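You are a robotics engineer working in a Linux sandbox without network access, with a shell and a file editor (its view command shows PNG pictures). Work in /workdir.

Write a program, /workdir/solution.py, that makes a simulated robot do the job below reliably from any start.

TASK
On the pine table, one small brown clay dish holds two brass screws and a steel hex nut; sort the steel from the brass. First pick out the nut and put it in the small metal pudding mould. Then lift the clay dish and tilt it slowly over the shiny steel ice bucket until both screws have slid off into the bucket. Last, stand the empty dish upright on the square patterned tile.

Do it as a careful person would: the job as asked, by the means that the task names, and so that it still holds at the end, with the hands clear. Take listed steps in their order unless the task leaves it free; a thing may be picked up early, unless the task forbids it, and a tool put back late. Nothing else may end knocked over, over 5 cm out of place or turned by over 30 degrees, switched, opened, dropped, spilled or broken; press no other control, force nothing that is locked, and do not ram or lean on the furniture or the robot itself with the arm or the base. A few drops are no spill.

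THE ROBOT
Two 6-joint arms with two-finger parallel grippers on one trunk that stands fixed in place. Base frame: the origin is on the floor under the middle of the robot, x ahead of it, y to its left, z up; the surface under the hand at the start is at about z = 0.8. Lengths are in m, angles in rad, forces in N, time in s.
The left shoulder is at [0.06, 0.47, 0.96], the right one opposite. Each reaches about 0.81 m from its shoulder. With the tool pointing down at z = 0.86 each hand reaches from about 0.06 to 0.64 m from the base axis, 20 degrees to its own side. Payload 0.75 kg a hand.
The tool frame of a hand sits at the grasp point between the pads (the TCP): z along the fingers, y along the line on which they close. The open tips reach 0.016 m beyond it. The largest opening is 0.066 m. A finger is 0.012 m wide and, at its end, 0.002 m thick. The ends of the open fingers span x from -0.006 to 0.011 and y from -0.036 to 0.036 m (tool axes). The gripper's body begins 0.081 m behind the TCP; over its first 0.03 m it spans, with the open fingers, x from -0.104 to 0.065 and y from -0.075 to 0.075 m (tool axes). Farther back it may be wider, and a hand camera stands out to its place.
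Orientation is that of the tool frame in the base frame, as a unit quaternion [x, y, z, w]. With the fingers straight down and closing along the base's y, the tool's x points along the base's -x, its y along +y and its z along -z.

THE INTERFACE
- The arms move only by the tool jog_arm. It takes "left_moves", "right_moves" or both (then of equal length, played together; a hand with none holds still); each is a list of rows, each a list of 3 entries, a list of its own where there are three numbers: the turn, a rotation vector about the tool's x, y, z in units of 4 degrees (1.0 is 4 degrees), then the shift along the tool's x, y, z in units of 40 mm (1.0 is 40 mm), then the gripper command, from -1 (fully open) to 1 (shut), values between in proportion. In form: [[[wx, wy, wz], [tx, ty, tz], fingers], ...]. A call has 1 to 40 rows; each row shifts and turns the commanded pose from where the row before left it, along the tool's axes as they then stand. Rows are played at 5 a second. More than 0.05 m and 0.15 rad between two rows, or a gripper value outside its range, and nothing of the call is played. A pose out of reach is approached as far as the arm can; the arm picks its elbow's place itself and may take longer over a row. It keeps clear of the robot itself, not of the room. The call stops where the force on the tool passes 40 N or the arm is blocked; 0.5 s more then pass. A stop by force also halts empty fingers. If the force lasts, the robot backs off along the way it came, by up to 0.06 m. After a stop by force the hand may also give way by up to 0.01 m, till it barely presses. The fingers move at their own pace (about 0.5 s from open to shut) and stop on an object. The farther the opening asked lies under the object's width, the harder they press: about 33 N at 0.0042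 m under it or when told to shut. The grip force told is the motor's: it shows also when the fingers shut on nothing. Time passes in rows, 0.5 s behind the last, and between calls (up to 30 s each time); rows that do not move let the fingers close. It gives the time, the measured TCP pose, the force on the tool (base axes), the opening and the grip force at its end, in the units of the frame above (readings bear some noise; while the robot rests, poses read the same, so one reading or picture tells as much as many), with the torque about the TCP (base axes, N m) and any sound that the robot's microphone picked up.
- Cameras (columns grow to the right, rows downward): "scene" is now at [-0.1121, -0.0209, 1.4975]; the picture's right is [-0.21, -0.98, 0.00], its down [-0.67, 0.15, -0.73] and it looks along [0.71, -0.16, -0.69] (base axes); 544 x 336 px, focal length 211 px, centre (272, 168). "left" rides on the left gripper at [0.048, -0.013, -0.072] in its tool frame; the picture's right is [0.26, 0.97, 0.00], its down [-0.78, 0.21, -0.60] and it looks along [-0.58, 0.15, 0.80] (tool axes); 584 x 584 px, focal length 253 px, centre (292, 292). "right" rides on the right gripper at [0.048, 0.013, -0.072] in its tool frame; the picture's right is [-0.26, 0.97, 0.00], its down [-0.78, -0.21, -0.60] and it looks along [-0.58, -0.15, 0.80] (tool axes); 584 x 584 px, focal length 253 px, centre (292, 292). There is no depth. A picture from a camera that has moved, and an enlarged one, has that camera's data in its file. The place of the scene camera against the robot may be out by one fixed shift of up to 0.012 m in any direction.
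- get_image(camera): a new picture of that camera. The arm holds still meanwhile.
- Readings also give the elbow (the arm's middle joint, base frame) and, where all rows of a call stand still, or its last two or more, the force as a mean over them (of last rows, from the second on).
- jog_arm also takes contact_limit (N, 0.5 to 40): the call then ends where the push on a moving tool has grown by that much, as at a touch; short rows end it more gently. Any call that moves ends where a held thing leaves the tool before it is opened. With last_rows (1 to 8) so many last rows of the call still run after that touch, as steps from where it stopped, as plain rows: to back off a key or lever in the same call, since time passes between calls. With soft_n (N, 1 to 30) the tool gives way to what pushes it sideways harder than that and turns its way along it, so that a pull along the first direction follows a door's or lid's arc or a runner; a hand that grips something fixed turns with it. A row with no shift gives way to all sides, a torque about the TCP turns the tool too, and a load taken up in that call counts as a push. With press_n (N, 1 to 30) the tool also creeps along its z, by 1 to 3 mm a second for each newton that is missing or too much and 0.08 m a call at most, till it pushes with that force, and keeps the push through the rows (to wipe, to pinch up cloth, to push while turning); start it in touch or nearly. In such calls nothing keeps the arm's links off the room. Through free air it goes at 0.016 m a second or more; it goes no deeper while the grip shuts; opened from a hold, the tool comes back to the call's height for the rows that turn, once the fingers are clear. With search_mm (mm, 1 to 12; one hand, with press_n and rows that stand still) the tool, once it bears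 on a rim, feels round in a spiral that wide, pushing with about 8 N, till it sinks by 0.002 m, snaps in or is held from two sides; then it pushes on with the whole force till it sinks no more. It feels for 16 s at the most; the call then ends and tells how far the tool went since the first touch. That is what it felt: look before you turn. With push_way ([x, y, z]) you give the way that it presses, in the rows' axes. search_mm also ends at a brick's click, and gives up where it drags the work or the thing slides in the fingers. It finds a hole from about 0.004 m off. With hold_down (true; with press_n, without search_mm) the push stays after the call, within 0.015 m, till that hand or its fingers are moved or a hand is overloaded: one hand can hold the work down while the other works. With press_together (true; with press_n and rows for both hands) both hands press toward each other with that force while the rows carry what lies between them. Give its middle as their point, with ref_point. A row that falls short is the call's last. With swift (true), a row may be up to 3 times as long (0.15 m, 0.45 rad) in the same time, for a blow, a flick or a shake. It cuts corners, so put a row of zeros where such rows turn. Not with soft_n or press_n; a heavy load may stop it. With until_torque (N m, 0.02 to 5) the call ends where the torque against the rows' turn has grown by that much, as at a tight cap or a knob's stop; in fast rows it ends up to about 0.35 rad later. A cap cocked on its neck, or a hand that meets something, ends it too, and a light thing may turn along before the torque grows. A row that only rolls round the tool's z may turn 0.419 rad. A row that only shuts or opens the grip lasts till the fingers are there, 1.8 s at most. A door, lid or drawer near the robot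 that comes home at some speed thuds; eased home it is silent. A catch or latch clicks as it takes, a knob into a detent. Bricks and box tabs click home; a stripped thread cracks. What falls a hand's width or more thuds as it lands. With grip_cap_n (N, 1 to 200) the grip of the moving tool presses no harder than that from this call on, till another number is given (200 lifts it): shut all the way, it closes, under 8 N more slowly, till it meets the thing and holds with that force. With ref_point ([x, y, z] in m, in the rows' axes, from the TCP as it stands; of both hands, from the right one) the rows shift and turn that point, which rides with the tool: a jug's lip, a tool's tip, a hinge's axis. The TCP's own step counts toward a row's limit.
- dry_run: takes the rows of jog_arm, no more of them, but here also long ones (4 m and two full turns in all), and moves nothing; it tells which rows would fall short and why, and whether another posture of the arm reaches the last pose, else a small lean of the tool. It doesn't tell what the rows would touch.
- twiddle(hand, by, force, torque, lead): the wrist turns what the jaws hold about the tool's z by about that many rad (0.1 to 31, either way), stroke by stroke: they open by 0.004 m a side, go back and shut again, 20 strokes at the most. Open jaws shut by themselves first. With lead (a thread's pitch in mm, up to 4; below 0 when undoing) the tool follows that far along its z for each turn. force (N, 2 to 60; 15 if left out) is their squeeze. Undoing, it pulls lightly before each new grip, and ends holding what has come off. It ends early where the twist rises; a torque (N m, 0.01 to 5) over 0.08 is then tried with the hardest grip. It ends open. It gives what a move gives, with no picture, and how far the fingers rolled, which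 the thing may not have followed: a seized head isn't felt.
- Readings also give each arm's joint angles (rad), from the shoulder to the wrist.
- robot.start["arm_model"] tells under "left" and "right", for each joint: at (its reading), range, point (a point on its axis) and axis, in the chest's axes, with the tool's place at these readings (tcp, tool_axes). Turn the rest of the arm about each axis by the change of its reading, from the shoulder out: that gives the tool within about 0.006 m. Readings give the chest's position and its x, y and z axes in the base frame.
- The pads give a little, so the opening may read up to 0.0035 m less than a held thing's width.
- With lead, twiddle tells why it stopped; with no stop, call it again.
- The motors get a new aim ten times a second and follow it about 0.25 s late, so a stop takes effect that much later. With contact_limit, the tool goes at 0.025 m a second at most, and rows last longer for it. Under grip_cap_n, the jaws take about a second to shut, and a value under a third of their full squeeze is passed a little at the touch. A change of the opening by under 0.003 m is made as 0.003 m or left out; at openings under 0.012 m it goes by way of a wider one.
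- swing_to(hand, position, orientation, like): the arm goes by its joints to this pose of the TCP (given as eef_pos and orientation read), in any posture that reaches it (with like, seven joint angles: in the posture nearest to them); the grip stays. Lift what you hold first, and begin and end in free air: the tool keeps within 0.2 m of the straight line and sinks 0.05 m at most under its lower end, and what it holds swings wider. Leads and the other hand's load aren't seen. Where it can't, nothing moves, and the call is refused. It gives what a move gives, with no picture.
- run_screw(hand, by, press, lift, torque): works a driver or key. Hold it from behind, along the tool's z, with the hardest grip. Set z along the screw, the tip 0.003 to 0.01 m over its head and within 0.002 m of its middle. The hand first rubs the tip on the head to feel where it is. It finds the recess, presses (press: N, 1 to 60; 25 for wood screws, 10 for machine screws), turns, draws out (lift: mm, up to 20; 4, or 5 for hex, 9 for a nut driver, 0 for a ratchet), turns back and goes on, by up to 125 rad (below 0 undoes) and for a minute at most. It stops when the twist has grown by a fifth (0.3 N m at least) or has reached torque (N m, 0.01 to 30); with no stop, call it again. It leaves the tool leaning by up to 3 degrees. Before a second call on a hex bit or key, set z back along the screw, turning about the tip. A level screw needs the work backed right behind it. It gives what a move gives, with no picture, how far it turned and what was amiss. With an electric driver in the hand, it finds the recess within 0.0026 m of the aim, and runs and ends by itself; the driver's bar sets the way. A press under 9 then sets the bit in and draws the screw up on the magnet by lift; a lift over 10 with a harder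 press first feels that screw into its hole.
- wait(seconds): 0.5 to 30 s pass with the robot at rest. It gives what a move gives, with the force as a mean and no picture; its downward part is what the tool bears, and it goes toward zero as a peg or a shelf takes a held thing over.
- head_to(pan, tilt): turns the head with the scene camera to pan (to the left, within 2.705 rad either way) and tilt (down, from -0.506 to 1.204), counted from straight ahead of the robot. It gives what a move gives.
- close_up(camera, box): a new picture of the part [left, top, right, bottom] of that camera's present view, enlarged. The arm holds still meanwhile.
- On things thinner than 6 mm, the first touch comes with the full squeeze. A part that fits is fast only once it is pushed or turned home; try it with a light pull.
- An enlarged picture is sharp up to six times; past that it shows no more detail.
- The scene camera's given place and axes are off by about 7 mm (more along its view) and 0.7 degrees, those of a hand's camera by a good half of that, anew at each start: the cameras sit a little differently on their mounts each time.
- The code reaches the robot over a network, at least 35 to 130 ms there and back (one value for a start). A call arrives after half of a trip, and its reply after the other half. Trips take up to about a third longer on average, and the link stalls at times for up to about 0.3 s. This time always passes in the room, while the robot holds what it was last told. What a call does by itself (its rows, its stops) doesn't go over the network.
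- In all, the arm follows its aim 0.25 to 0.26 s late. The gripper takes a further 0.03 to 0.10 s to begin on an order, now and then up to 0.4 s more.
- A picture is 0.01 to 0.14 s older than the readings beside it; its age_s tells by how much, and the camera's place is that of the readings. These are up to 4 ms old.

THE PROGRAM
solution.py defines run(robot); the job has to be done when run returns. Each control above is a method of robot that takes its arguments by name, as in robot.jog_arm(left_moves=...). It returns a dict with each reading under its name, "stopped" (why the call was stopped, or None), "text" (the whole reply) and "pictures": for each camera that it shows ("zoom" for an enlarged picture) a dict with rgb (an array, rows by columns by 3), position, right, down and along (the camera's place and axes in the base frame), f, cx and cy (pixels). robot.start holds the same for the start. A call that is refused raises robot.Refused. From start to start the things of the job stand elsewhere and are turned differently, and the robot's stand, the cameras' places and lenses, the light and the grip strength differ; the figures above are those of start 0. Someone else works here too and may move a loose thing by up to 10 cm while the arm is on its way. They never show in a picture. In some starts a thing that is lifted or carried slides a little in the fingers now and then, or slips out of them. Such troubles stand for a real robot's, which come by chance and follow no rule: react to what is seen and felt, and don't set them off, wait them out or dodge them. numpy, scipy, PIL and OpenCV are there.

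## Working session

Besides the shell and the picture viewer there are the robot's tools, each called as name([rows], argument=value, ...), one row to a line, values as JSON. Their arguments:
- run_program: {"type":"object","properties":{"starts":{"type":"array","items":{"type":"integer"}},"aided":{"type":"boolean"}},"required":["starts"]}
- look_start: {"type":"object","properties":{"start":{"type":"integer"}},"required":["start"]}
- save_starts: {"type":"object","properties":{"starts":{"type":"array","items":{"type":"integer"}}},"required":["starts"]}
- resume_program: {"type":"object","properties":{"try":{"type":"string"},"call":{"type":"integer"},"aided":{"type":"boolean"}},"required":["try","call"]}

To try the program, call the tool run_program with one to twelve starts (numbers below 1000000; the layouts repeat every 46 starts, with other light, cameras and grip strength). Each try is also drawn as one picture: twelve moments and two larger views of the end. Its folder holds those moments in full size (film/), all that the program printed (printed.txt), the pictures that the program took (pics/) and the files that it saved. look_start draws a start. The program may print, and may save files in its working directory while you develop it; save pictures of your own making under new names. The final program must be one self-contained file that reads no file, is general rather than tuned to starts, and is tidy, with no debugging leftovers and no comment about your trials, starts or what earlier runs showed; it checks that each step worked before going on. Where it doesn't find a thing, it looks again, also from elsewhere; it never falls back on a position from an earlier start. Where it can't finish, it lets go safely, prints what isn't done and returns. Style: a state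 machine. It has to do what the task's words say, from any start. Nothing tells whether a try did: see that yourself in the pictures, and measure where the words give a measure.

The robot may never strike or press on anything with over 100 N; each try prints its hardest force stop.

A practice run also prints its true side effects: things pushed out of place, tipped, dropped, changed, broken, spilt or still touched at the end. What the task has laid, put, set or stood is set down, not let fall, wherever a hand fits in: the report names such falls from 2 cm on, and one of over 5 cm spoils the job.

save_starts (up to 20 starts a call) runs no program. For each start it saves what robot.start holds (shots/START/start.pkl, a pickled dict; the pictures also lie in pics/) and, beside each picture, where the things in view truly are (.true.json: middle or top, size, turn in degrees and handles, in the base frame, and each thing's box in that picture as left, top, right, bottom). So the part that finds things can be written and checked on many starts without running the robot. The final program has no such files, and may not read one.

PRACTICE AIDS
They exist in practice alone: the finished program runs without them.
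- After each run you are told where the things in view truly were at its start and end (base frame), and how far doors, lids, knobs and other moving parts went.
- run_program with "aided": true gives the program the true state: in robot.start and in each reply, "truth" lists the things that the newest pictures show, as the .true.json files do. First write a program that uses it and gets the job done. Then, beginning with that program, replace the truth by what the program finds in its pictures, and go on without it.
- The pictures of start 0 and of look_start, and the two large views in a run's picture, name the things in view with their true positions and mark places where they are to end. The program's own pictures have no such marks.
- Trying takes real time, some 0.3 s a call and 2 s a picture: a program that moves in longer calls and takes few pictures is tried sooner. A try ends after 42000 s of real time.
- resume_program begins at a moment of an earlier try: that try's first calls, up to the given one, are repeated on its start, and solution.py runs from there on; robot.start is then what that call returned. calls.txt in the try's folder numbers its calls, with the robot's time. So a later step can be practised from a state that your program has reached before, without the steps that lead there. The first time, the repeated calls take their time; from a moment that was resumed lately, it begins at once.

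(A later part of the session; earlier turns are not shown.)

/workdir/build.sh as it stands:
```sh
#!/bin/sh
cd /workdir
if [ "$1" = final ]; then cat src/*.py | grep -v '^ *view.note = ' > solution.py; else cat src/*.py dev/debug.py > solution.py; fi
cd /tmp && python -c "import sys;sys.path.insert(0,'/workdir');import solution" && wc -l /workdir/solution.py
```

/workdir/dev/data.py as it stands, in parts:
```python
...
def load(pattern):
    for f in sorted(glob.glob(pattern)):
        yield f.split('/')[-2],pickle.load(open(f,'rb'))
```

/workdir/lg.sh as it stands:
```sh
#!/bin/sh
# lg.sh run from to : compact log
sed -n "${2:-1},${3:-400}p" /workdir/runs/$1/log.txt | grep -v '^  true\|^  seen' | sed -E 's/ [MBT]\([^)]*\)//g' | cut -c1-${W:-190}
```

```bash
cd /workdir && ./build.sh final && awk 'length>120' solution.py | wc -l; python -m pyflakes solution.py 2>&1 | head; grep -n "note\b\|print(\|open(\|truth\|start [0-9]" solution.py; cat src/20_kin.py; cp solution.py final_v1.py
```

```text
1737 /workdir/solution.py
0
python3.13: No module named pyflakes
1732:        print("Not done:", "; ".join(text for text, done in steps.items() if not done))
1733:        print("Setbacks:", "; ".join(dict.fromkeys(self.setbacks)))

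# ---------------------------------------------------------------- geometry and kinematics

SHOULDER = {"left": np.array([0.06, 0.47, 0.96]), "right": np.array([0.06, -0.47, 0.96])}
UPPER_ARM, UPPER_BEND, FOREARM = np.hypot(0.3, 0.0595), np.arctan2(0.0595, 0.3), 0.3
WRIST_TO_TCP = np.array([0.0, 0.0, 0.1998])
TCP_TO_TIP = np.array([0.003, 0.0, 0.016])  # a hand's "tip" is the point midway between its finger ends
WRIST_TO_TIP = WRIST_TO_TCP + TCP_TO_TIP
FULL_GAP = 0.066


def turn(vector):
    """Rotation matrices for rotation vectors (any leading shape)."""
    vector = np.asarray(vector, float)
    return Rotation.from_rotvec(vector.reshape(-1, 3)).as_matrix().reshape(vector.shape[:-1] + (3, 3))


def turn_of(matrix):
    return Rotation.from_matrix(matrix).as_rotvec()


def swing(first, second):
    """The shortest rotations that take the first unit vectors into the second."""
    axis = np.cross(first, second)
    sine = np.maximum(length(axis), 1e-12)
    return turn(axis * (np.arctan2(sine, (first * second).sum(-1)) / sine)[..., None])


def about(axis, angle):
    """Rotation matrices about coordinate axis 0, 1 or 2."""
    angle = np.asarray(angle, float)
    matrix = np.zeros(angle.shape + (3, 3))
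    i, j = (axis + 1) % 3, (axis + 2) % 3
    matrix[..., axis, axis] = 1
    matrix[..., i, i] = matrix[..., j, j] = np.cos(angle)
    matrix[..., j, i] = np.sin(angle)
    matrix[..., i, j] = -matrix[..., j, i]
    return matrix


def apply(matrix, vector):
    return (matrix @ np.asarray(vector, float)[..., None])[..., 0]


def inverse(matrix):
    return np.swapaxes(matrix, -1, -2)


def length(vector):
    return np.linalg.norm(vector, axis=-1)


def level(vector):
    """The length of a vector's level part."""
    return length(vector[..., :2])


def heading(angle):
    angle = np.asarray(angle, float)
    return np.stack([np.cos(angle), np.sin(angle), np.zeros_like(angle)], -1)


def bearing(vector):
    return np.arctan2(vector[..., 1], vector[..., 0])


def at_height(point, z):
    return np.array([point[0], point[1], z])


def ring(radius, z, count=48):
    return radius * heading(np.arange(count) * 2 * np.pi / count) + z * UP


def combinations(*axes):
    """All combinations of the given values, one flat array per axis."""
    return [grid.ravel() for grid in np.meshgrid(*axes, indexing="ij")]


def degrees(first, last, step):
    return np.radians(np.arange(first, last + step / 2, step))


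def elbow_of(side, q):
    return SHOULDER[side] + apply(about(2, q[..., 0]) @ about(1, q[..., 1]), [0.0595, 0.0, 0.3])


def forward(side, q):
    """Tip position and tool axes for the joint angles q."""
    forearm = about(2, q[..., 0]) @ about(1, q[..., 1] + q[..., 2])
    axes = forearm @ about(2, q[..., 3]) @ about(1, q[..., 4]) @ about(2, q[..., 5])
    return elbow_of(side, q) + FOREARM * forearm[..., 2] + apply(axes, WRIST_TO_TIP), axes


def joints_for(side, tip, axes):
    """Joint angles (elbow up, wrist unflipped) and the distance from the shoulder to the wrist."""
    wrist = tip - apply(axes, WRIST_TO_TIP) - SHOULDER[side]
    stretch = length(wrist)
    cosine = np.clip((stretch ** 2 - UPPER_ARM ** 2 - FOREARM ** 2) / (2 * UPPER_ARM * FOREARM), -1, 1)
    bend = np.arccos(cosine)
    lean = np.arctan2(length(wrist[..., :2]), wrist[..., 2])
    lean = lean - np.arctan2(FOREARM * np.sin(bend), UPPER_ARM + FOREARM * cosine)
    waist = bearing(wrist)
    rest = inverse(about(2, waist) @ about(1, lean + bend)) @ axes
    q = [waist, lean - UPPER_BEND, bend + UPPER_BEND, np.arctan2(rest[..., 1, 2], rest[..., 0, 2]),
         np.arccos(np.clip(rest[..., 2, 2], -1, 1)), np.arctan2(rest[..., 2, 1], -rest[..., 2, 0])]
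    return np.stack(q, -1), stretch


def blend(start, end, step, angle):
    """Poses on the straight way from one pose to another, the first left out."""
    rotation = turn_of(end[1] @ start[1].T)
    count = int(max(1, np.ceil(length(end[0] - start[0]) / step), np.ceil(length(rotation) / angle)))
    return [(start[0] + (end[0] - start[0]) * t, turn(rotation * t) @ start[1])
            for t in np.arange(1, count + 1) / count]


def lifted(pose, height):
    return pose[0] + height * UP, pose[1]
```

run_program(starts=[368,369,370,371,372,373,374,375,376,377,378,379])

```text
start 368: the program ran to its end; ended at 148 s after 123 calls; force stops 0; side effects: none; picture: runs/031_start368/film.png
truly, at the start (base frame, m): flan mould middle [0.381, -0.036, 0.824], turned 66.0 degrees; small clay dish middle [0.52, -0.122, 0.817], turned 90.0 degrees; ice bucket middle [0.56, 0.048, 0.859], turned 90.0 degrees; tile coaster middle [0.537, -0.261, 0.804], turned 41.0 degrees
truly, at the end (base frame, m): hex nut middle [0.382, -0.033, 0.808], turned 153.0 degrees; flan mould middle [0.381, -0.036, 0.824], turned 66.0 degrees; small clay dish middle [0.537, -0.255, 0.825], turned 2.0 degrees; ice bucket middle [0.56, 0.048, 0.859], turned 90.0 degrees; brass screw middle [0.542, 0.062, 0.807], turned 76.0 degrees; brass screw middle [0.573, 0.062, 0.808], turned -37.0 degrees; tile coaster middle [0.537, -0.261, 0.804], turned 41.0 degrees
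truly, parts that move: olive pitter lever turns from 0 (shut) to 80 (open) degrees: -0 at the start, -0 to -0 on the way, -0 at the end

start 369: the program ran to its end; ended at 196 s after 163 calls; force stops 0; side effects: none; picture: runs/031_start369/film.png
truly, at the start (base frame, m): hex nut middle [0.587, 0.01, 0.81], turned 93.0 degrees; flan mould middle [0.37, 0.162, 0.824], turned 179.0 degrees; small clay dish middle [0.576, 0.01, 0.817], turned 90.0 degrees; ice bucket middle [0.604, 0.222, 0.859], turned -2.0 degrees; brass screw middle [0.568, 0.033, 0.81], turned 89.0 degrees; tile coaster middle [0.517, -0.137, 0.804], turned 55.0 degrees
truly, at the end (base frame, m): hex nut middle [0.367, 0.173, 0.808], turned 50.0 degrees; flan mould middle [0.37, 0.162, 0.824], turned 179.0 degrees; small clay dish middle [0.526, -0.141, 0.825], turned 79.0 degrees; ice bucket middle [0.604, 0.222, 0.859], turned -2.0 degrees; brass screw middle [0.607, 0.227, 0.808], turned 4.0 degrees; brass screw middle [0.607, 0.197, 0.808], turned 30.0 degrees; tile coaster middle [0.517, -0.137, 0.804], turned 55.0 degrees
truly, parts that move: olive pitter lever turns from 0 (shut) to 80 (open) degrees: -0 at the start, -0 to -0 on the way, -0 at the end; burger press lever turns from 0 (shut) to 80 (open) degrees: -0 at the start, -0 to -0 on the way, -0 at the end; almond cracker lever turns from 0 (shut) to 80 (open) degrees: -0 at the start, -0 to -0 on the way, -0 at the end

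start 370: the program ran to its end; ended at 197 s after 168 calls; force stops 0; side effects: none; picture: runs/031_start370/film.png
truly, at the start (base frame, m): hex nut middle [0.531, -0.077, 0.81], turned 93.0 degrees; flan mould middle [0.38, 0.095, 0.824], turned -55.0 degrees; small clay dish middle [0.52, -0.077, 0.817], turned 90.0 degrees; ice bucket middle [0.56, 0.093, 0.859], turned 90.0 degrees; brass screw middle [0.512, -0.054, 0.81], turned 89.0 degrees; brass screw middle [0.519, -0.097, 0.81], turned 96.0 degrees; tile coaster middle [0.492, -0.223, 0.804], turned -91.0 degrees
truly, at the end (base frame, m): hex nut middle [0.386, 0.107, 0.808], turned 120.0 degrees; flan mould middle [0.384, 0.098, 0.824], turned -52.0 degrees; small clay dish middle [0.499, -0.225, 0.825], turned 50.0 degrees; ice bucket middle [0.56, 0.093, 0.859], turned 90.0 degrees; brass screw middle [0.572, 0.08, 0.808], turned -73.0 degrees; brass screw middle [0.555, 0.117, 0.808], turned 16.0 degrees; tile coaster middle [0.492, -0.223, 0.804], turned -91.0 degrees
truly, parts that move: olive pitter lever turns from 0 (shut) to 80 (open) degrees: -0 at the start, -0 to -0 on the way, -0 at the end

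start 371: the program ran to its end; ended at 276 s after 227 calls; force stops 0; side effects: none; picture: runs/031_start371/film.png
truly, at the start (base frame, m): flan mould middle [0.352, 0.351, 0.824], turned -121.0 degrees; small clay dish middle [0.459, 0.06, 0.817], turned 90.0 degrees; ice bucket middle [0.499, 0.23, 0.859], turned 90.0 degrees; tile coaster middle [0.418, -0.206, 0.804], turned -166.0 degrees
truly, at the end (base frame, m): hex nut middle [0.359, 0.353, 0.808], turned 80.0 degrees; flan mould middle [0.352, 0.351, 0.824], turned -121.0 degrees; small clay dish middle [0.424, -0.204, 0.825], turned -60.0 degrees; ice bucket middle [0.499, 0.23, 0.859], turned 90.0 degrees; brass screw middle [0.483, 0.242, 0.807], turned -156.0 degrees; brass screw middle [0.515, 0.228, 0.807], turned 120.0 degrees; tile coaster middle [0.418, -0.206, 0.804], turned -166.0 degrees

start 372: the program ran to its end; ended at 161 s after 142 calls; force stops 0; side effects: none; picture: runs/031_start372/film.png
truly, at the start (base frame, m): flan mould middle [0.351, 0.313, 0.824], turned 2.0 degrees; small clay dish middle [0.52, 0.172, 0.817], turned 90.0 degrees; ice bucket middle [0.556, 0.354, 0.859], turned -99.0 degrees; brass screw middle [0.519, 0.152, 0.81], turned 96.0 degrees; tile coaster middle [0.43, 0.021, 0.804], turned 62.0 degrees
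truly, at the end (base frame, m): hex nut middle [0.354, 0.314, 0.808], turned 54.0 degrees; flan mould middle [0.351, 0.313, 0.824], turned 2.0 degrees; small clay dish middle [0.432, 0.02, 0.825], turned 82.0 degrees; ice bucket middle [0.556, 0.354, 0.859], turned -99.0 degrees; brass screw middle [0.554, 0.344, 0.808], turned -165.0 degrees; brass screw middle [0.552, 0.377, 0.807], turned 0.0 degrees; tile coaster middle [0.43, 0.021, 0.804], turned 62.0 degrees
truly, parts that move: almond cracker lever turns from 0 (shut) to 80 (open) degrees: -0 at the start, -0 to -0 on the way, -0 at the end; olive pitter lever turns from 0 (shut) to 80 (open) degrees: -0 at the start, -0 to -0 on the way, -0 at the end

start 373: the program ran to its end; ended at 193 s after 168 calls; force stops 0; side effects: none; picture: runs/031_start373/film.png
truly, at the start (base frame, m): flan mould middle [0.34, 0.225, 0.824], turned -163.0 degrees; small clay dish middle [0.52, 0.086, 0.817], turned 90.0 degrees; ice bucket middle [0.567, 0.37, 0.859], turned 88.0 degrees; brass screw middle [0.512, 0.109, 0.81], turned 89.0 degrees; tile coaster middle [0.455, -0.113, 0.804], turned -45.0 degrees
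truly, at the end (base frame, m): flan mould middle [0.34, 0.225, 0.824], turned -163.0 degrees; small clay dish middle [0.455, -0.112, 0.825], turned 30.0 degrees; ice bucket middle [0.567, 0.37, 0.859], turned 87.0 degrees; brass screw middle [0.584, 0.377, 0.808], turned -81.0 degrees; brass screw middle [0.556, 0.35, 0.807], turned 133.0 degrees; tile coaster middle [0.455, -0.113, 0.804], turned -45.0 degrees
truly, parts that move: almond cracker lever turns from 0 (shut) to 80 (open) degrees: -0 at the start, -0 to -0 on the way, -0 at the end

start 374: the program ran to its end; ended at 186 s after 161 calls; force stops 0; side effects: none; picture: runs/031_start374/film.png
truly, at the start (base frame, m): hex nut middle [0.477, -0.09, 0.81], turned 93.0 degrees; flan mould middle [0.342, 0.111, 0.824], turned -113.0 degrees; small clay dish middle [0.466, -0.09, 0.817], turned 90.0 degrees; ice bucket middle [0.506, 0.08, 0.859], turned 90.0 degrees; brass screw middle [0.458, -0.067, 0.81], turned 89.0 degrees; brass screw middle [0.465, -0.11, 0.81], turned 96.0 degrees; tile coaster middle [0.444, -0.215, 0.804], turned 177.0 degrees
truly, at the end (base frame, m): flan mould middle [0.342, 0.111, 0.824], turned -113.0 degrees; small clay dish middle [0.442, -0.212, 0.825], turned 28.0 degrees; ice bucket middle [0.506, 0.08, 0.859], turned 90.0 degrees; brass screw middle [0.535, 0.074, 0.807], turned 82.0 degrees; brass screw middle [0.486, 0.095, 0.807], turned 46.0 degrees; tile coaster middle [0.444, -0.215, 0.804], turned 177.0 degrees

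start 375: the program ran to its end; ended at 243 s after 204 calls; force stops 0; side effects: none; picture: runs/031_start375/film.png
truly, at the start (base frame, m): hex nut middle [0.531, -0.037, 0.81], turned 93.0 degrees; flan mould middle [0.342, 0.244, 0.824], turned -40.0 degrees; small clay dish middle [0.52, -0.037, 0.817], turned 90.0 degrees; ice bucket middle [0.56, 0.133, 0.859], turned 90.0 degrees; brass screw middle [0.512, -0.014, 0.81], turned 89.0 degrees; tile coaster middle [0.486, -0.309, 0.804], turned 108.0 degrees
truly, at the end (base frame, m): hex nut middle [0.337, 0.242, 0.808], turned 134.0 degrees; flan mould middle [0.342, 0.244, 0.824], turned -40.0 degrees; small clay dish middle [0.48, -0.305, 0.825], turned 24.0 degrees; ice bucket middle [0.56, 0.133, 0.859], turned 90.0 degrees; brass screw middle [0.56, 0.122, 0.807], turned -57.0 degrees; brass screw middle [0.536, 0.137, 0.807], turned 69.0 degrees
truly, parts that move: olive pitter lever turns from 0 (shut) to 80 (open) degrees: -0 at the start, -0 to -0 on the way, -0 at the end; almond cracker lever turns from 0 (shut) to 80 (open) degrees: -0 at the start, -0 to -0 on the way, -0 at the end

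start 376: the program ran to its end; ended at 208 s after 186 calls; force stops 0; side effects: none; picture: runs/031_start376/film.png
truly, at the start (base frame, m): hex nut middle [0.531, 0.023, 0.81], turned 93.0 degrees; flan mould middle [0.369, 0.179, 0.824], turned -41.0 degrees; small clay dish middle [0.52, 0.023, 0.817], turned 90.0 degrees; ice bucket middle [0.56, 0.193, 0.859], turned 90.0 degrees; brass screw middle [0.512, 0.046, 0.81], turned 89.0 degrees; brass screw middle [0.519, 0.003, 0.81], turned 96.0 degrees; tile coaster middle [0.404, -0.169, 0.804], turned 78.0 degrees
truly, at the end (base frame, m): flan mould middle [0.369, 0.179, 0.824], turned -41.0 degrees; small clay dish middle [0.404, -0.17, 0.825], turned -2.0 degrees; ice bucket middle [0.56, 0.193, 0.859], turned 90.0 degrees; brass screw middle [0.544, 0.17, 0.807], turned 144.0 degrees; brass screw middle [0.583, 0.177, 0.807], turned 58.0 degrees; tile coaster middle [0.404, -0.169, 0.804], turned 78.0 degrees

start 377: the program ran to its end; ended at 275 s after 241 calls; force stops 0; side effects: none; picture: runs/031_start377/film.png
truly, at the start (base frame, m): hex nut middle [0.531, 0.016, 0.81], turned 93.0 degrees; flan mould middle [0.4, 0.151, 0.824], turned -81.0 degrees; small clay dish middle [0.52, 0.016, 0.817], turned 90.0 degrees; ice bucket middle [0.559, 0.204, 0.859], turned 82.0 degrees; brass screw middle [0.512, 0.039, 0.81], turned 89.0 degrees; brass screw middle [0.519, -0.004, 0.81], turned 96.0 degrees; tile coaster middle [0.524, -0.172, 0.804], turned 7.0 degrees
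truly, at the end (base frame, m): hex nut middle [0.393, 0.152, 0.808], turned 96.0 degrees; flan mould middle [0.4, 0.151, 0.824], turned -81.0 degrees; small clay dish middle [0.518, -0.166, 0.825], turned 44.0 degrees; ice bucket middle [0.559, 0.204, 0.859], turned 82.0 degrees; brass screw middle [0.555, 0.202, 0.808], turned -105.0 degrees; brass screw middle [0.538, 0.189, 0.808], turned 128.0 degrees; tile coaster middle [0.524, -0.172, 0.804], turned 7.0 degrees
truly, parts that move: almond cracker lever turns from 0 (shut) to 80 (open) degrees: -0 at the start, -0 to -0 on the way, -0 at the end

start 378: the program ran to its end; ended at 207 s after 166 calls; force stops 0; side effects: none; picture: runs/031_start378/film.png
truly, at the start (base frame, m): hex nut middle [0.531, 0.104, 0.81], turned 93.0 degrees; flan mould middle [0.385, 0.245, 0.824], turned -110.0 degrees; small clay dish middle [0.52, 0.104, 0.817], turned 90.0 degrees; ice bucket middle [0.556, 0.319, 0.859], turned -82.0 degrees; brass screw middle [0.512, 0.127, 0.81], turned 89.0 degrees; tile coaster middle [0.455, -0.023, 0.804], turned -99.0 degrees
truly, at the end (base frame, m): hex nut middle [0.387, 0.246, 0.808], turned 66.0 degrees; flan mould middle [0.385, 0.245, 0.824], turned -110.0 degrees; small clay dish middle [0.456, -0.026, 0.825], turned 65.0 degrees; ice bucket middle [0.556, 0.319, 0.859], turned -82.0 degrees; brass screw middle [0.569, 0.3, 0.811], turned -157.0 degrees; brass screw middle [0.548, 0.3, 0.807], turned -70.0 degrees; tile coaster middle [0.455, -0.023, 0.804], turned -99.0 degrees
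truly, parts that move: almond cracker lever turns from 0 (shut) to 80 (open) degrees: -0 at the start, -0 to -0 on the way, -0 at the end

start 379: the program ran to its end; ended at 224 s after 196 calls; force stops 0; side effects: flan mould was pushed out of place; picture: runs/031_start379/film.png
truly, at the start (base frame, m): hex nut middle [0.531, 0.088, 0.81], turned 93.0 degrees; flan mould middle [0.406, 0.221, 0.824], turned 177.0 degrees; small clay dish middle [0.52, 0.088, 0.817], turned 90.0 degrees; ice bucket middle [0.56, 0.258, 0.859], turned 90.0 degrees; brass screw middle [0.512, 0.111, 0.81], turned 89.0 degrees; brass screw middle [0.519, 0.068, 0.81], turned 96.0 degrees; tile coaster middle [0.428, -0.061, 0.804], turned -162.0 degrees
truly, at the end (base frame, m): hex nut middle [0.388, 0.223, 0.808], turned 59.0 degrees; flan mould middle [0.381, 0.227, 0.824], turned 140.0 degrees; small clay dish middle [0.437, -0.067, 0.825], turned 76.0 degrees; ice bucket middle [0.56, 0.258, 0.859], turned 90.0 degrees; brass screw middle [0.529, 0.264, 0.808], turned 76.0 degrees; brass screw middle [0.56, 0.256, 0.807], turned 94.0 degrees; tile coaster middle [0.428, -0.061, 0.804], turned -162.0 degrees
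truly, parts that move: almond cracker lever turns from 0 (shut) to 80 (open) degrees: -0 at the start, -0 to -0 on the way, -0 at the end
```

View /workdir/runs/031_start379/film.png

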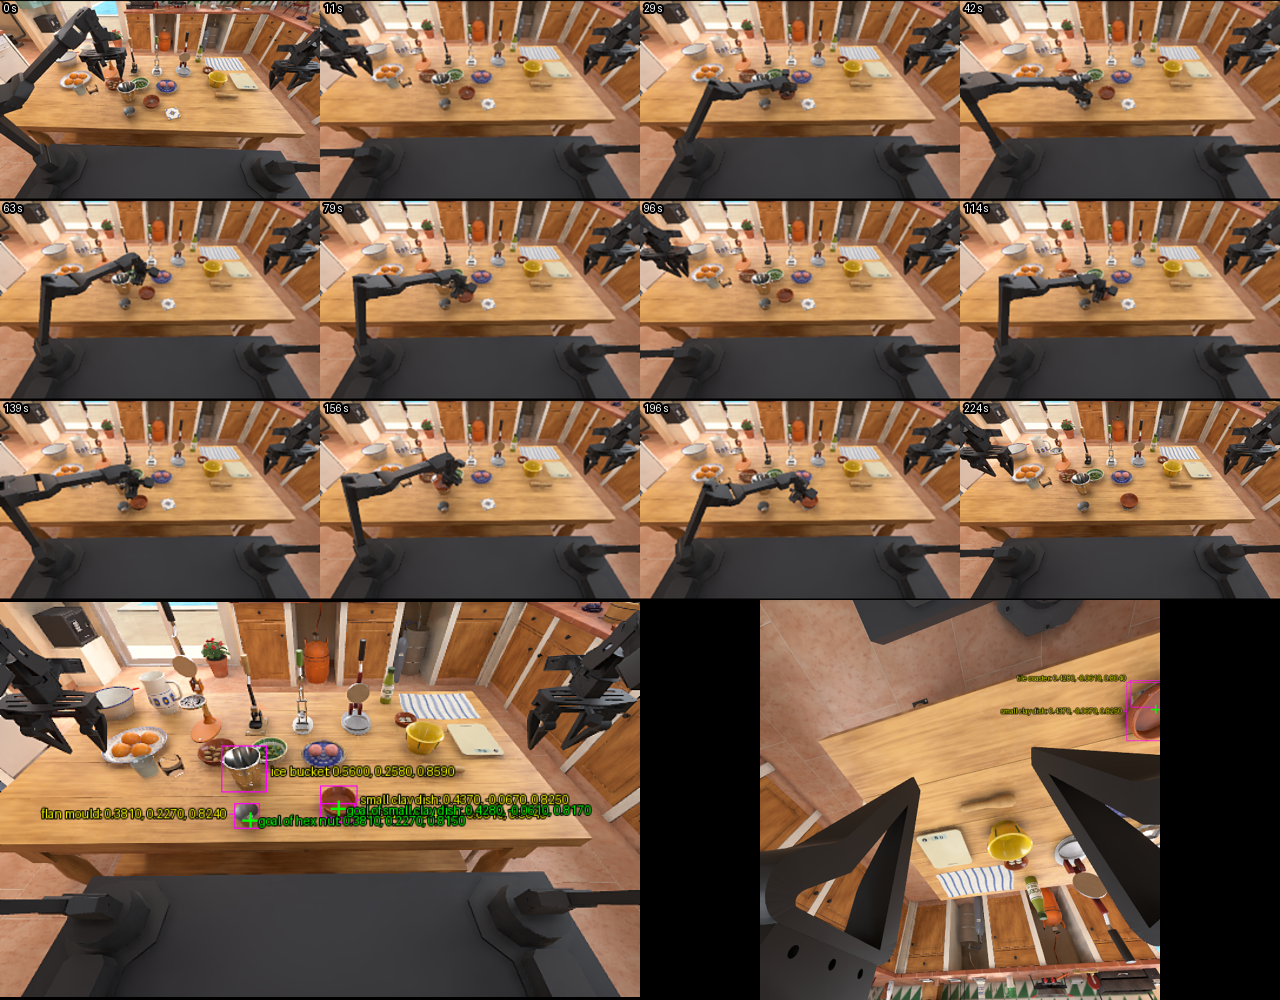

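```bash
cd /workdir/runs/031_start379 && ls . film | head -40; ls pics | grep png | tr '\n' ' '; sed -n 1,75p calls.txt | cut -c1-110
```

```text
.:
calls.txt
film
film.png
pics
printed.txt
solution.py

film:
00_0s.png
01_11s.png
02_29s.png
03_42s.png
04_63s.png
05_79s.png
06_96s.png
07_114s.png
08_139s.png
09_156s.png
10_196s.png
11_224s.png
000_left.png 000_right.png 000_scene.png 002_left.png 004_right.png 007_scene.png 008_zoom.png 009_zoom.png 010_zoom.png 011_zoom.png 012_zoom.png 013_zoom.png 014_zoom.png 016_zoom.png 017_zoom.png 018_zoom.png 019_zoom.png 023_zoom.png 024_zoom.png 025_zoom.png 026_zoom.png 027_left.png 032_left.png 042_zoom.png 043_zoom.png 044_zoom.png 045_zoom.png 046_left.png 050_left.png 058_left.png 061_zoom.png 062_zoom.png 063_zoom.png 064_zoom.png 065_zoom.png 066_zoom.png 070_zoom.png 071_zoom.png 072_zoom.png 073_zoom.png 074_left.png 076_left.png 082_left.png 087_left.png 096_zoom.png 097_zoom.png 098_zoom.png 099_zoom.png 100_zoom.png 101_zoom.png 102_zoom.png 103_zoom.png 104_zoom.png 105_zoom.png 106_zoom.png 111_zoom.png 112_zoom.png 113_zoom.png 114_zoom.png 115_left.png 118_left.png 123_left.png 128_left.png 136_zoom.png 137_zoom.png 138_zoom.png 139_zoom.png 140_zoom.png 141_zoom.png 142_zoom.png 143_zoom.png 144_zoom.png 145_zoom.png 146_zoom.png 150_zoom.png 151_zoom.png 152_zoom.png 153_zoom.png 154_left.png 156_left.png 159_left.png 164_left.png 168_left.png 169_zoom.png 171_zoom.png 176_left.png 177_left.png 180_zoom.png 181_zoom.png 182_zoom.png 183_zoom.png 194_zoom.png 195_zoom.png 196_zoom.png 197_zoom.png 198_zoom.png 199_zoom.png 200_zoom.png 201_zoom.png 202_zoom.png 203_zoom.png 204_zoom.png 205_zoom.png 206_zoom.png 210_left.png 213_zoom.png 214_zoom.png 215_zoom.png 216_zoom.png 217_zoom.png 218_zoom.png 219_zoom.png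 220_zoom.png 221_zoom.png 222_zoom.png 223_zoom.png 224_zoom.png 225_zoom.png 1 3.0 s jog_arm
2 3.0 s get_image
3 4.3 s jog_arm
4 4.3 s get_image
5 5.4 s head_to
6 5.5 s get_image
7 5.5 s close_up
8 6.1 s close_up
9 6.3 s close_up
10 6.7 s close_up
11 7.1 s close_up
12 10.4 s close_up
13 10.8 s close_up
14 11.3 s close_up
15 11.8 s close_up
16 12.3 s close_up
17 12.8 s close_up
18 14.9 s jog_arm
19 19.3 s jog_arm
20 19.3 s close_up
21 19.4 s close_up
22 19.6 s close_up
23 19.7 s close_up
24 19.9 s get_image
25 22.1 s jog_arm
26 23.4 s jog_arm
27 24.4 s jog_arm
28 24.4 s get_image
29 25.8 s jog_arm
30 26.7 s jog_arm
31 27.7 s jog_arm
32 29.4 s jog_arm
33 30.9 s jog_arm
34 33.5 s jog_arm
35 36.3 s jog_arm
36 36.4 s close_up
37 36.5 s close_up
38 36.6 s close_up
39 36.7 s close_up
40 36.9 s get_image
41 38.6 s jog_arm
42 39.6 s jog_arm
43 40.5 s jog_arm
44 40.6 s get_image
45 42.3 s jog_arm
46 44.4 s jog_arm
47 46.0 s jog_arm
48 47.5 s jog_arm
49 50.9 s jog_arm
50 50.9 s get_image
51 54.6 s jog_arm
52 54.6 s close_up
53 55.0 s close_up
54 55.1 s close_up
55 55.3 s close_up
56 55.3 s close_up
57 55.4 s close_up
58 57.8 s jog_arm
59 63.1 s jog_arm
60 63.2 s close_up
61 63.3 s close_up
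62 63.4 s close_up
63 63.7 s close_up
64 63.8 s get_image
65 65.5 s jog_arm
66 65.6 s get_image
67 67.7 s jog_arm
68 68.6 s jog_arm
69 69.6 s jog_arm
70 70.5 s jog_arm
71 70.6 s get_image
72 72.2 s jog_arm
73 73.8 s jog_arm
74 76.1 s jog_arm
75 76.2 s get_image
```

```bash
cd /workdir && python - <<'E'
import cv2,numpy as np,json
d='runs/031_start379/pics/'
ims=[]
for n in ['046_left','050_left','058_left','010_zoom','063_zoom','098_zoom']:
    im=cv2.imread(d+n+'.png');im=cv2.resize(im,(400,int(400*im.shape[0]/im.shape[1])));im=np.pad(im,((0,400-im.shape[0]),(0,0),(0,0)));cv2.putText(im,n,(5,20),0,0.7,(0,255,0),2);ims.append(im)
cv2.imwrite('v/a.png',np.vstack([np.hstack(ims[:3]),np.hstack(ims[3:])[:260]]))
E
cat runs/031_start379/pics/050_left.json; ./build.sh
```

```text
{"position": [0.3524, 0.2341, 0.9413], "right": [0.2661, 0.9638, 0.0203], "down": [0.6183, -0.1868, 0.7634], "along": [0.7395, -0.1906, -0.6456], "f": 252.9, "cx": 292.0, "cy": 292.0, "age_s": 0.04}1831 /workdir/solution.py
```

View /workdir/v/a.png

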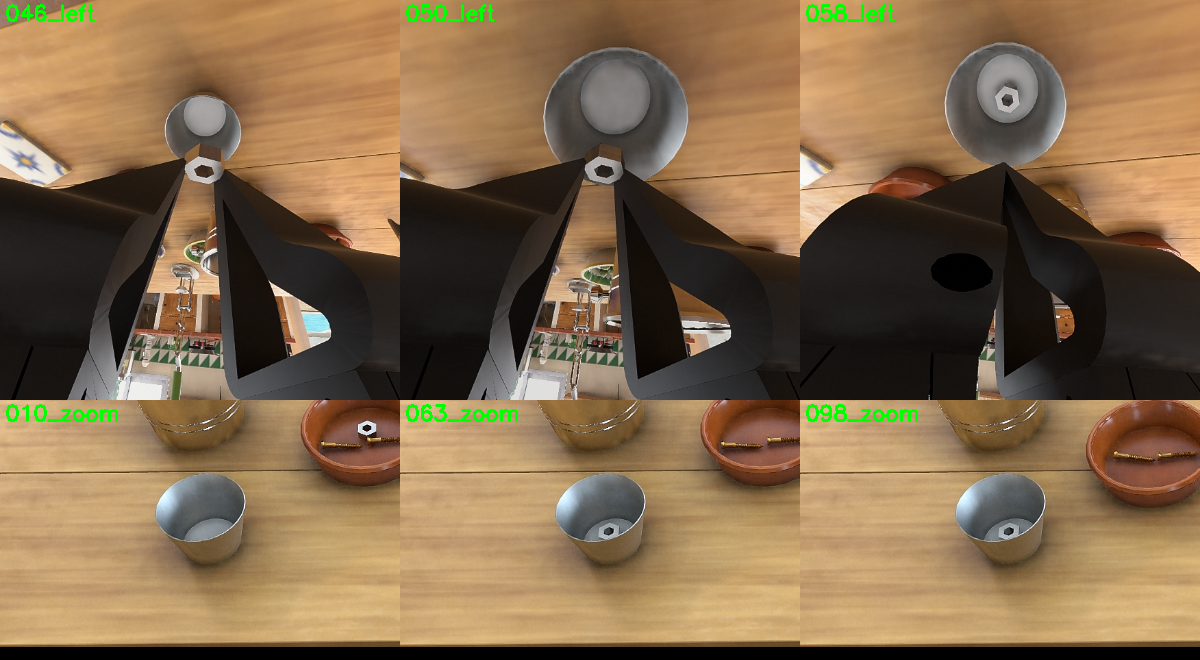

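run_program(starts=[379], aided=true)

```text
start 379: the program ran to its end; ended at 186 s after 168 calls; force stops 0; side effects: none; picture: runs/032_start379/film.png
truly, at the start (base frame, m): hex nut middle [0.531, 0.088, 0.81], turned 93.0 degrees; flan mould middle [0.406, 0.221, 0.824], turned 177.0 degrees; small clay dish middle [0.52, 0.088, 0.817], turned 90.0 degrees; ice bucket middle [0.56, 0.258, 0.859], turned 90.0 degrees; brass screw middle [0.512, 0.111, 0.81], turned 89.0 degrees; brass screw middle [0.519, 0.068, 0.81], turned 96.0 degrees; tile coaster middle [0.428, -0.061, 0.804], turned -162.0 degrees
truly, at the end (base frame, m): flan mould middle [0.406, 0.221, 0.824], turned 177.0 degrees; small clay dish middle [0.429, -0.066, 0.825], turned 69.0 degrees; ice bucket middle [0.56, 0.258, 0.859], turned 90.0 degrees; brass screw middle [0.57, 0.277, 0.808], turned -167.0 degrees; brass screw middle [0.564, 0.248, 0.808], turned 137.0 degrees; tile coaster middle [0.428, -0.061, 0.804], turned -162.0 degrees
truly, parts that move: almond cracker lever turns from 0 (shut) to 80 (open) degrees: -0 at the start, -0 to -0 on the way, -0 at the end
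```

```bash
cd /workdir && python - <<'E'
import cv2,numpy as np,json
d='runs/031_start379/pics/'
ims=[]
for n in ['096_zoom','136_zoom','169_zoom','171_zoom','194_zoom','213_zoom']:
    im=cv2.imread(d+n+'.png');im=cv2.resize(im,(600,int(600*im.shape[0]/im.shape[1])));cv2.putText(im,n,(5,20),0,0.7,(0,255,0),2);ims.append(im[:370])
cv2.imwrite('v/a.png',np.vstack([np.hstack(ims[i:i+2]) for i in (0,2,4)]))
E
```

```text
(no output)
```

View /workdir/v/a.png

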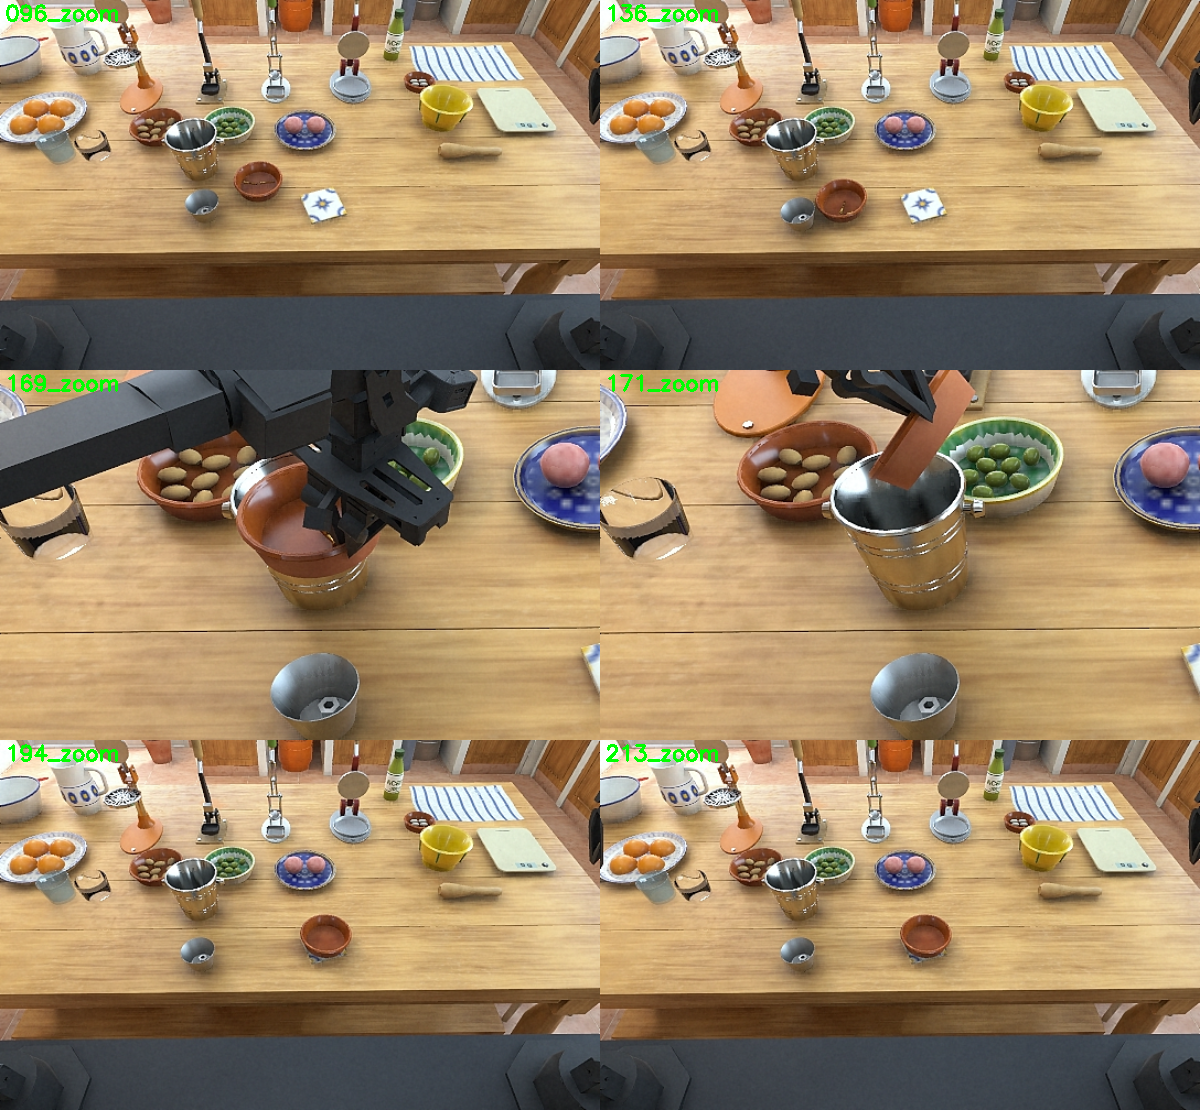

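```bash
cd /workdir && sed -n 71,118p runs/031_start379/calls.txt | tr '\n' '|'; echo; ./lg.sh 032_start379 1 200 | sed -n '/^PICK_DISH/,/^STAND_DISH/p' | head -60; python - <<'E'
import cv2,numpy as np,json
d='runs/031_start379/pics/'
ims=[]
for n in ['082_left','087_left','123_left','128_left','159_left','164_left']:
    im=cv2.imread(d+n+'.png');im=cv2.resize(im,(400,400));cv2.putText(im,n,(5,20),0,0.7,(0,255,0),2);ims.append(im)
    print(n,json.load(open(d+n+'.json'))['position'])
cv2.imwrite('v/a.png',np.vstack([np.hstack(ims[i::2]) for i in (0,1)]))
E
```

```text
71 70.6 s get_image|72 72.2 s jog_arm|73 73.8 s jog_arm|74 76.1 s jog_arm|75 76.2 s get_image|76 79.1 s jog_arm|77 80.7 s jog_arm|78 83.5 s jog_arm|79 84.8 s jog_arm|80 90.5 s jog_arm|81 90.6 s close_up|82 91.0 s close_up|83 91.1 s close_up|84 91.2 s close_up|85 91.2 s close_up|86 91.3 s close_up|87 91.4 s close_up|88 91.8 s close_up|89 92.3 s close_up|90 92.8 s close_up|91 93.3 s close_up|92 95.8 s jog_arm|93 101.2 s jog_arm|94 101.2 s close_up|95 101.4 s close_up|96 101.5 s close_up|97 101.8 s close_up|98 101.9 s get_image|99 103.6 s jog_arm|100 104.5 s jog_arm|101 104.6 s get_image|102 106.6 s jog_arm|103 107.6 s jog_arm|104 108.5 s jog_arm|105 108.6 s get_image|106 110.4 s jog_arm|107 111.9 s jog_arm|108 114.3 s jog_arm|109 114.3 s get_image|110 119.1 s jog_arm|111 120.7 s jog_arm|112 123.4 s jog_arm|113 124.4 s jog_arm|114 127.9 s jog_arm|115 128.0 s close_up|116 128.3 s close_up|117 128.4 s close_up|118 128.6 s close_up|
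PICK_DISH #57 t=51 left
  gap#58 0.026 -> 0.0261 0.0 tip [0.299 0.474 1.15 ]
  look#62 bucket [-19.5 -15. ]
    resemblance bucket 0.91 14797
    resemblance bucket 0.98 13143
  sight#64 dish off [-21.7  -5.6   4.6] lean [ 5.4 -1.4] [1. 1. 1. 1.]
  sight#66 dish off [-22.3  -7.9   2.7] lean [ 5.2 -1. ] [1. 1. 1. 1.]
  sight#71 dish off [-21.8  -8.    2. ] lean [ 5.  -0.8] [0.99 0.99 0.99 0.99]
  glide#72 miss [-0.6 -0.8  0.1] F [-9.5, 9.9, 3.5]
  gap#73 0.000 -> 0.0042 33.2 tip [0.474 0.104 0.813]
CHOOSE_WAY #74 t=73 left
  hold#75 poured False [49.  0. 19.] up in tool [-0.02  0.17 -0.98] gap 0.0042 D(0.517,0.098,0.846 t1) S(0.506,0.118,0.840 t1) S(0.516,0.076,0.840 t1)
  plan hand_over left cost 5.3 tilt 10 stretch 0.502
HAND_OVER #75 t=73 left
  look#78 bucket None
    resemblance bucket 0.82 10304
    resemblance bucket 0.89 10327
  load#80 off [-21.8  -8.    2. ] was [-21.8  -8.    2. ] N(0.405,0.218,0.808 t0) D(0.479,0.097,0.858 t5) S(0.470,0.119,0.853 t5) S(0.475,0.076,0.852 t5)
  gap#90 0.020 -> 0.0201 0.1 tip [0.438 0.102 0.811]
SURVEY #91 t=89 left
    find_nut None [0.12]
CHOOSE_DISH_GRIP #98 t=95 left
  plan pick_dish left cost 0.5 tilt 14 stretch 0.493
PICK_DISH #98 t=95 left
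  gap#99 0.026 -> 0.0261 0.0 tip [0.299 0.472 1.151]
  look#103 bucket [-34.3 -43.7]
    resemblance bucket 0.88 13113
    resemblance bucket 0.90 10342
  sight#105 dish off [-20.   -6.3   4.2] lean [ 5.5 -1.9] [0.99 0.99 0.99 1.  ]
  sight#107 dish off [-20.8  -7.9   3.3] lean [ 5.2 -1.1] [1. 1. 1. 1.]
  sight#110 dish off [-20.7  -7.4   2.3] lean [ 5.2 -0.9] [0.99 0.99 0.99 0.99]
  glide#111 miss [-0.7  1.3 -0.6] F [-11.5, 11.0, 3.7]
  gap#112 0.000 -> 0.0042 32.9 tip [0.438 0.107 0.813]
CHOOSE_WAY #113 t=115 left
  hold#114 poured False [46.8 -0.   9.7] up in tool [ 0.01  0.25 -0.97] gap 0.0042 D(0.480,0.097,0.844 t2) S(0.470,0.117,0.837 t2) S(0.477,0.073,0.837 t2)
  plan pour_screws left cost 0.6 tilt 14 stretch 0.545
POUR_SCREWS #114 t=115 left
  hold#116 poured False [47.3 -0.  10.2] up in tool [ 0.01  0.26 -0.97] gap 0.0042 N(0.405,0.218,0.808 t0) D(0.502,0.205,0.959 t1) S(0.480,0.209,0.952 t1) S(0.519,0.189,0.952 t1)
  look#117 bucket None
    resemblance bucket 0.87 11650
    resemblance bucket 0.97 11002
     120 ['heard: thud, thud']
  hold#123 poured True [49.3 -0.  16. ] up in tool [-0.06  0.26 -0.96] gap 0.0042 N(0.405,0.218,0.808 t0) D(0.504,0.210,0.958 t3)
CHOOSE_WAY #123 t=140 left
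  hold#124 poured True [49.4  0.  16. ] up in tool [-0.06  0.26 -0.96] gap 0.0042 N(0.405,0.218,0.808 t0) D(0.504,0.210,0.958 t3)
  plan stand_dish left cost 1.0 tilt 15 stretch 0.564
STAND_DISH #124 t=140 left
082_left [0.4536, 0.1514, 0.9161]
087_left [0.4604, 0.1532, 0.933]
123_left [0.4279, 0.163, 0.9149]
128_left [0.4315, 0.163, 0.9281]
159_left [0.356, 0.1842, 0.9151]
164_left [0.3592, 0.1878, 0.9317]
```

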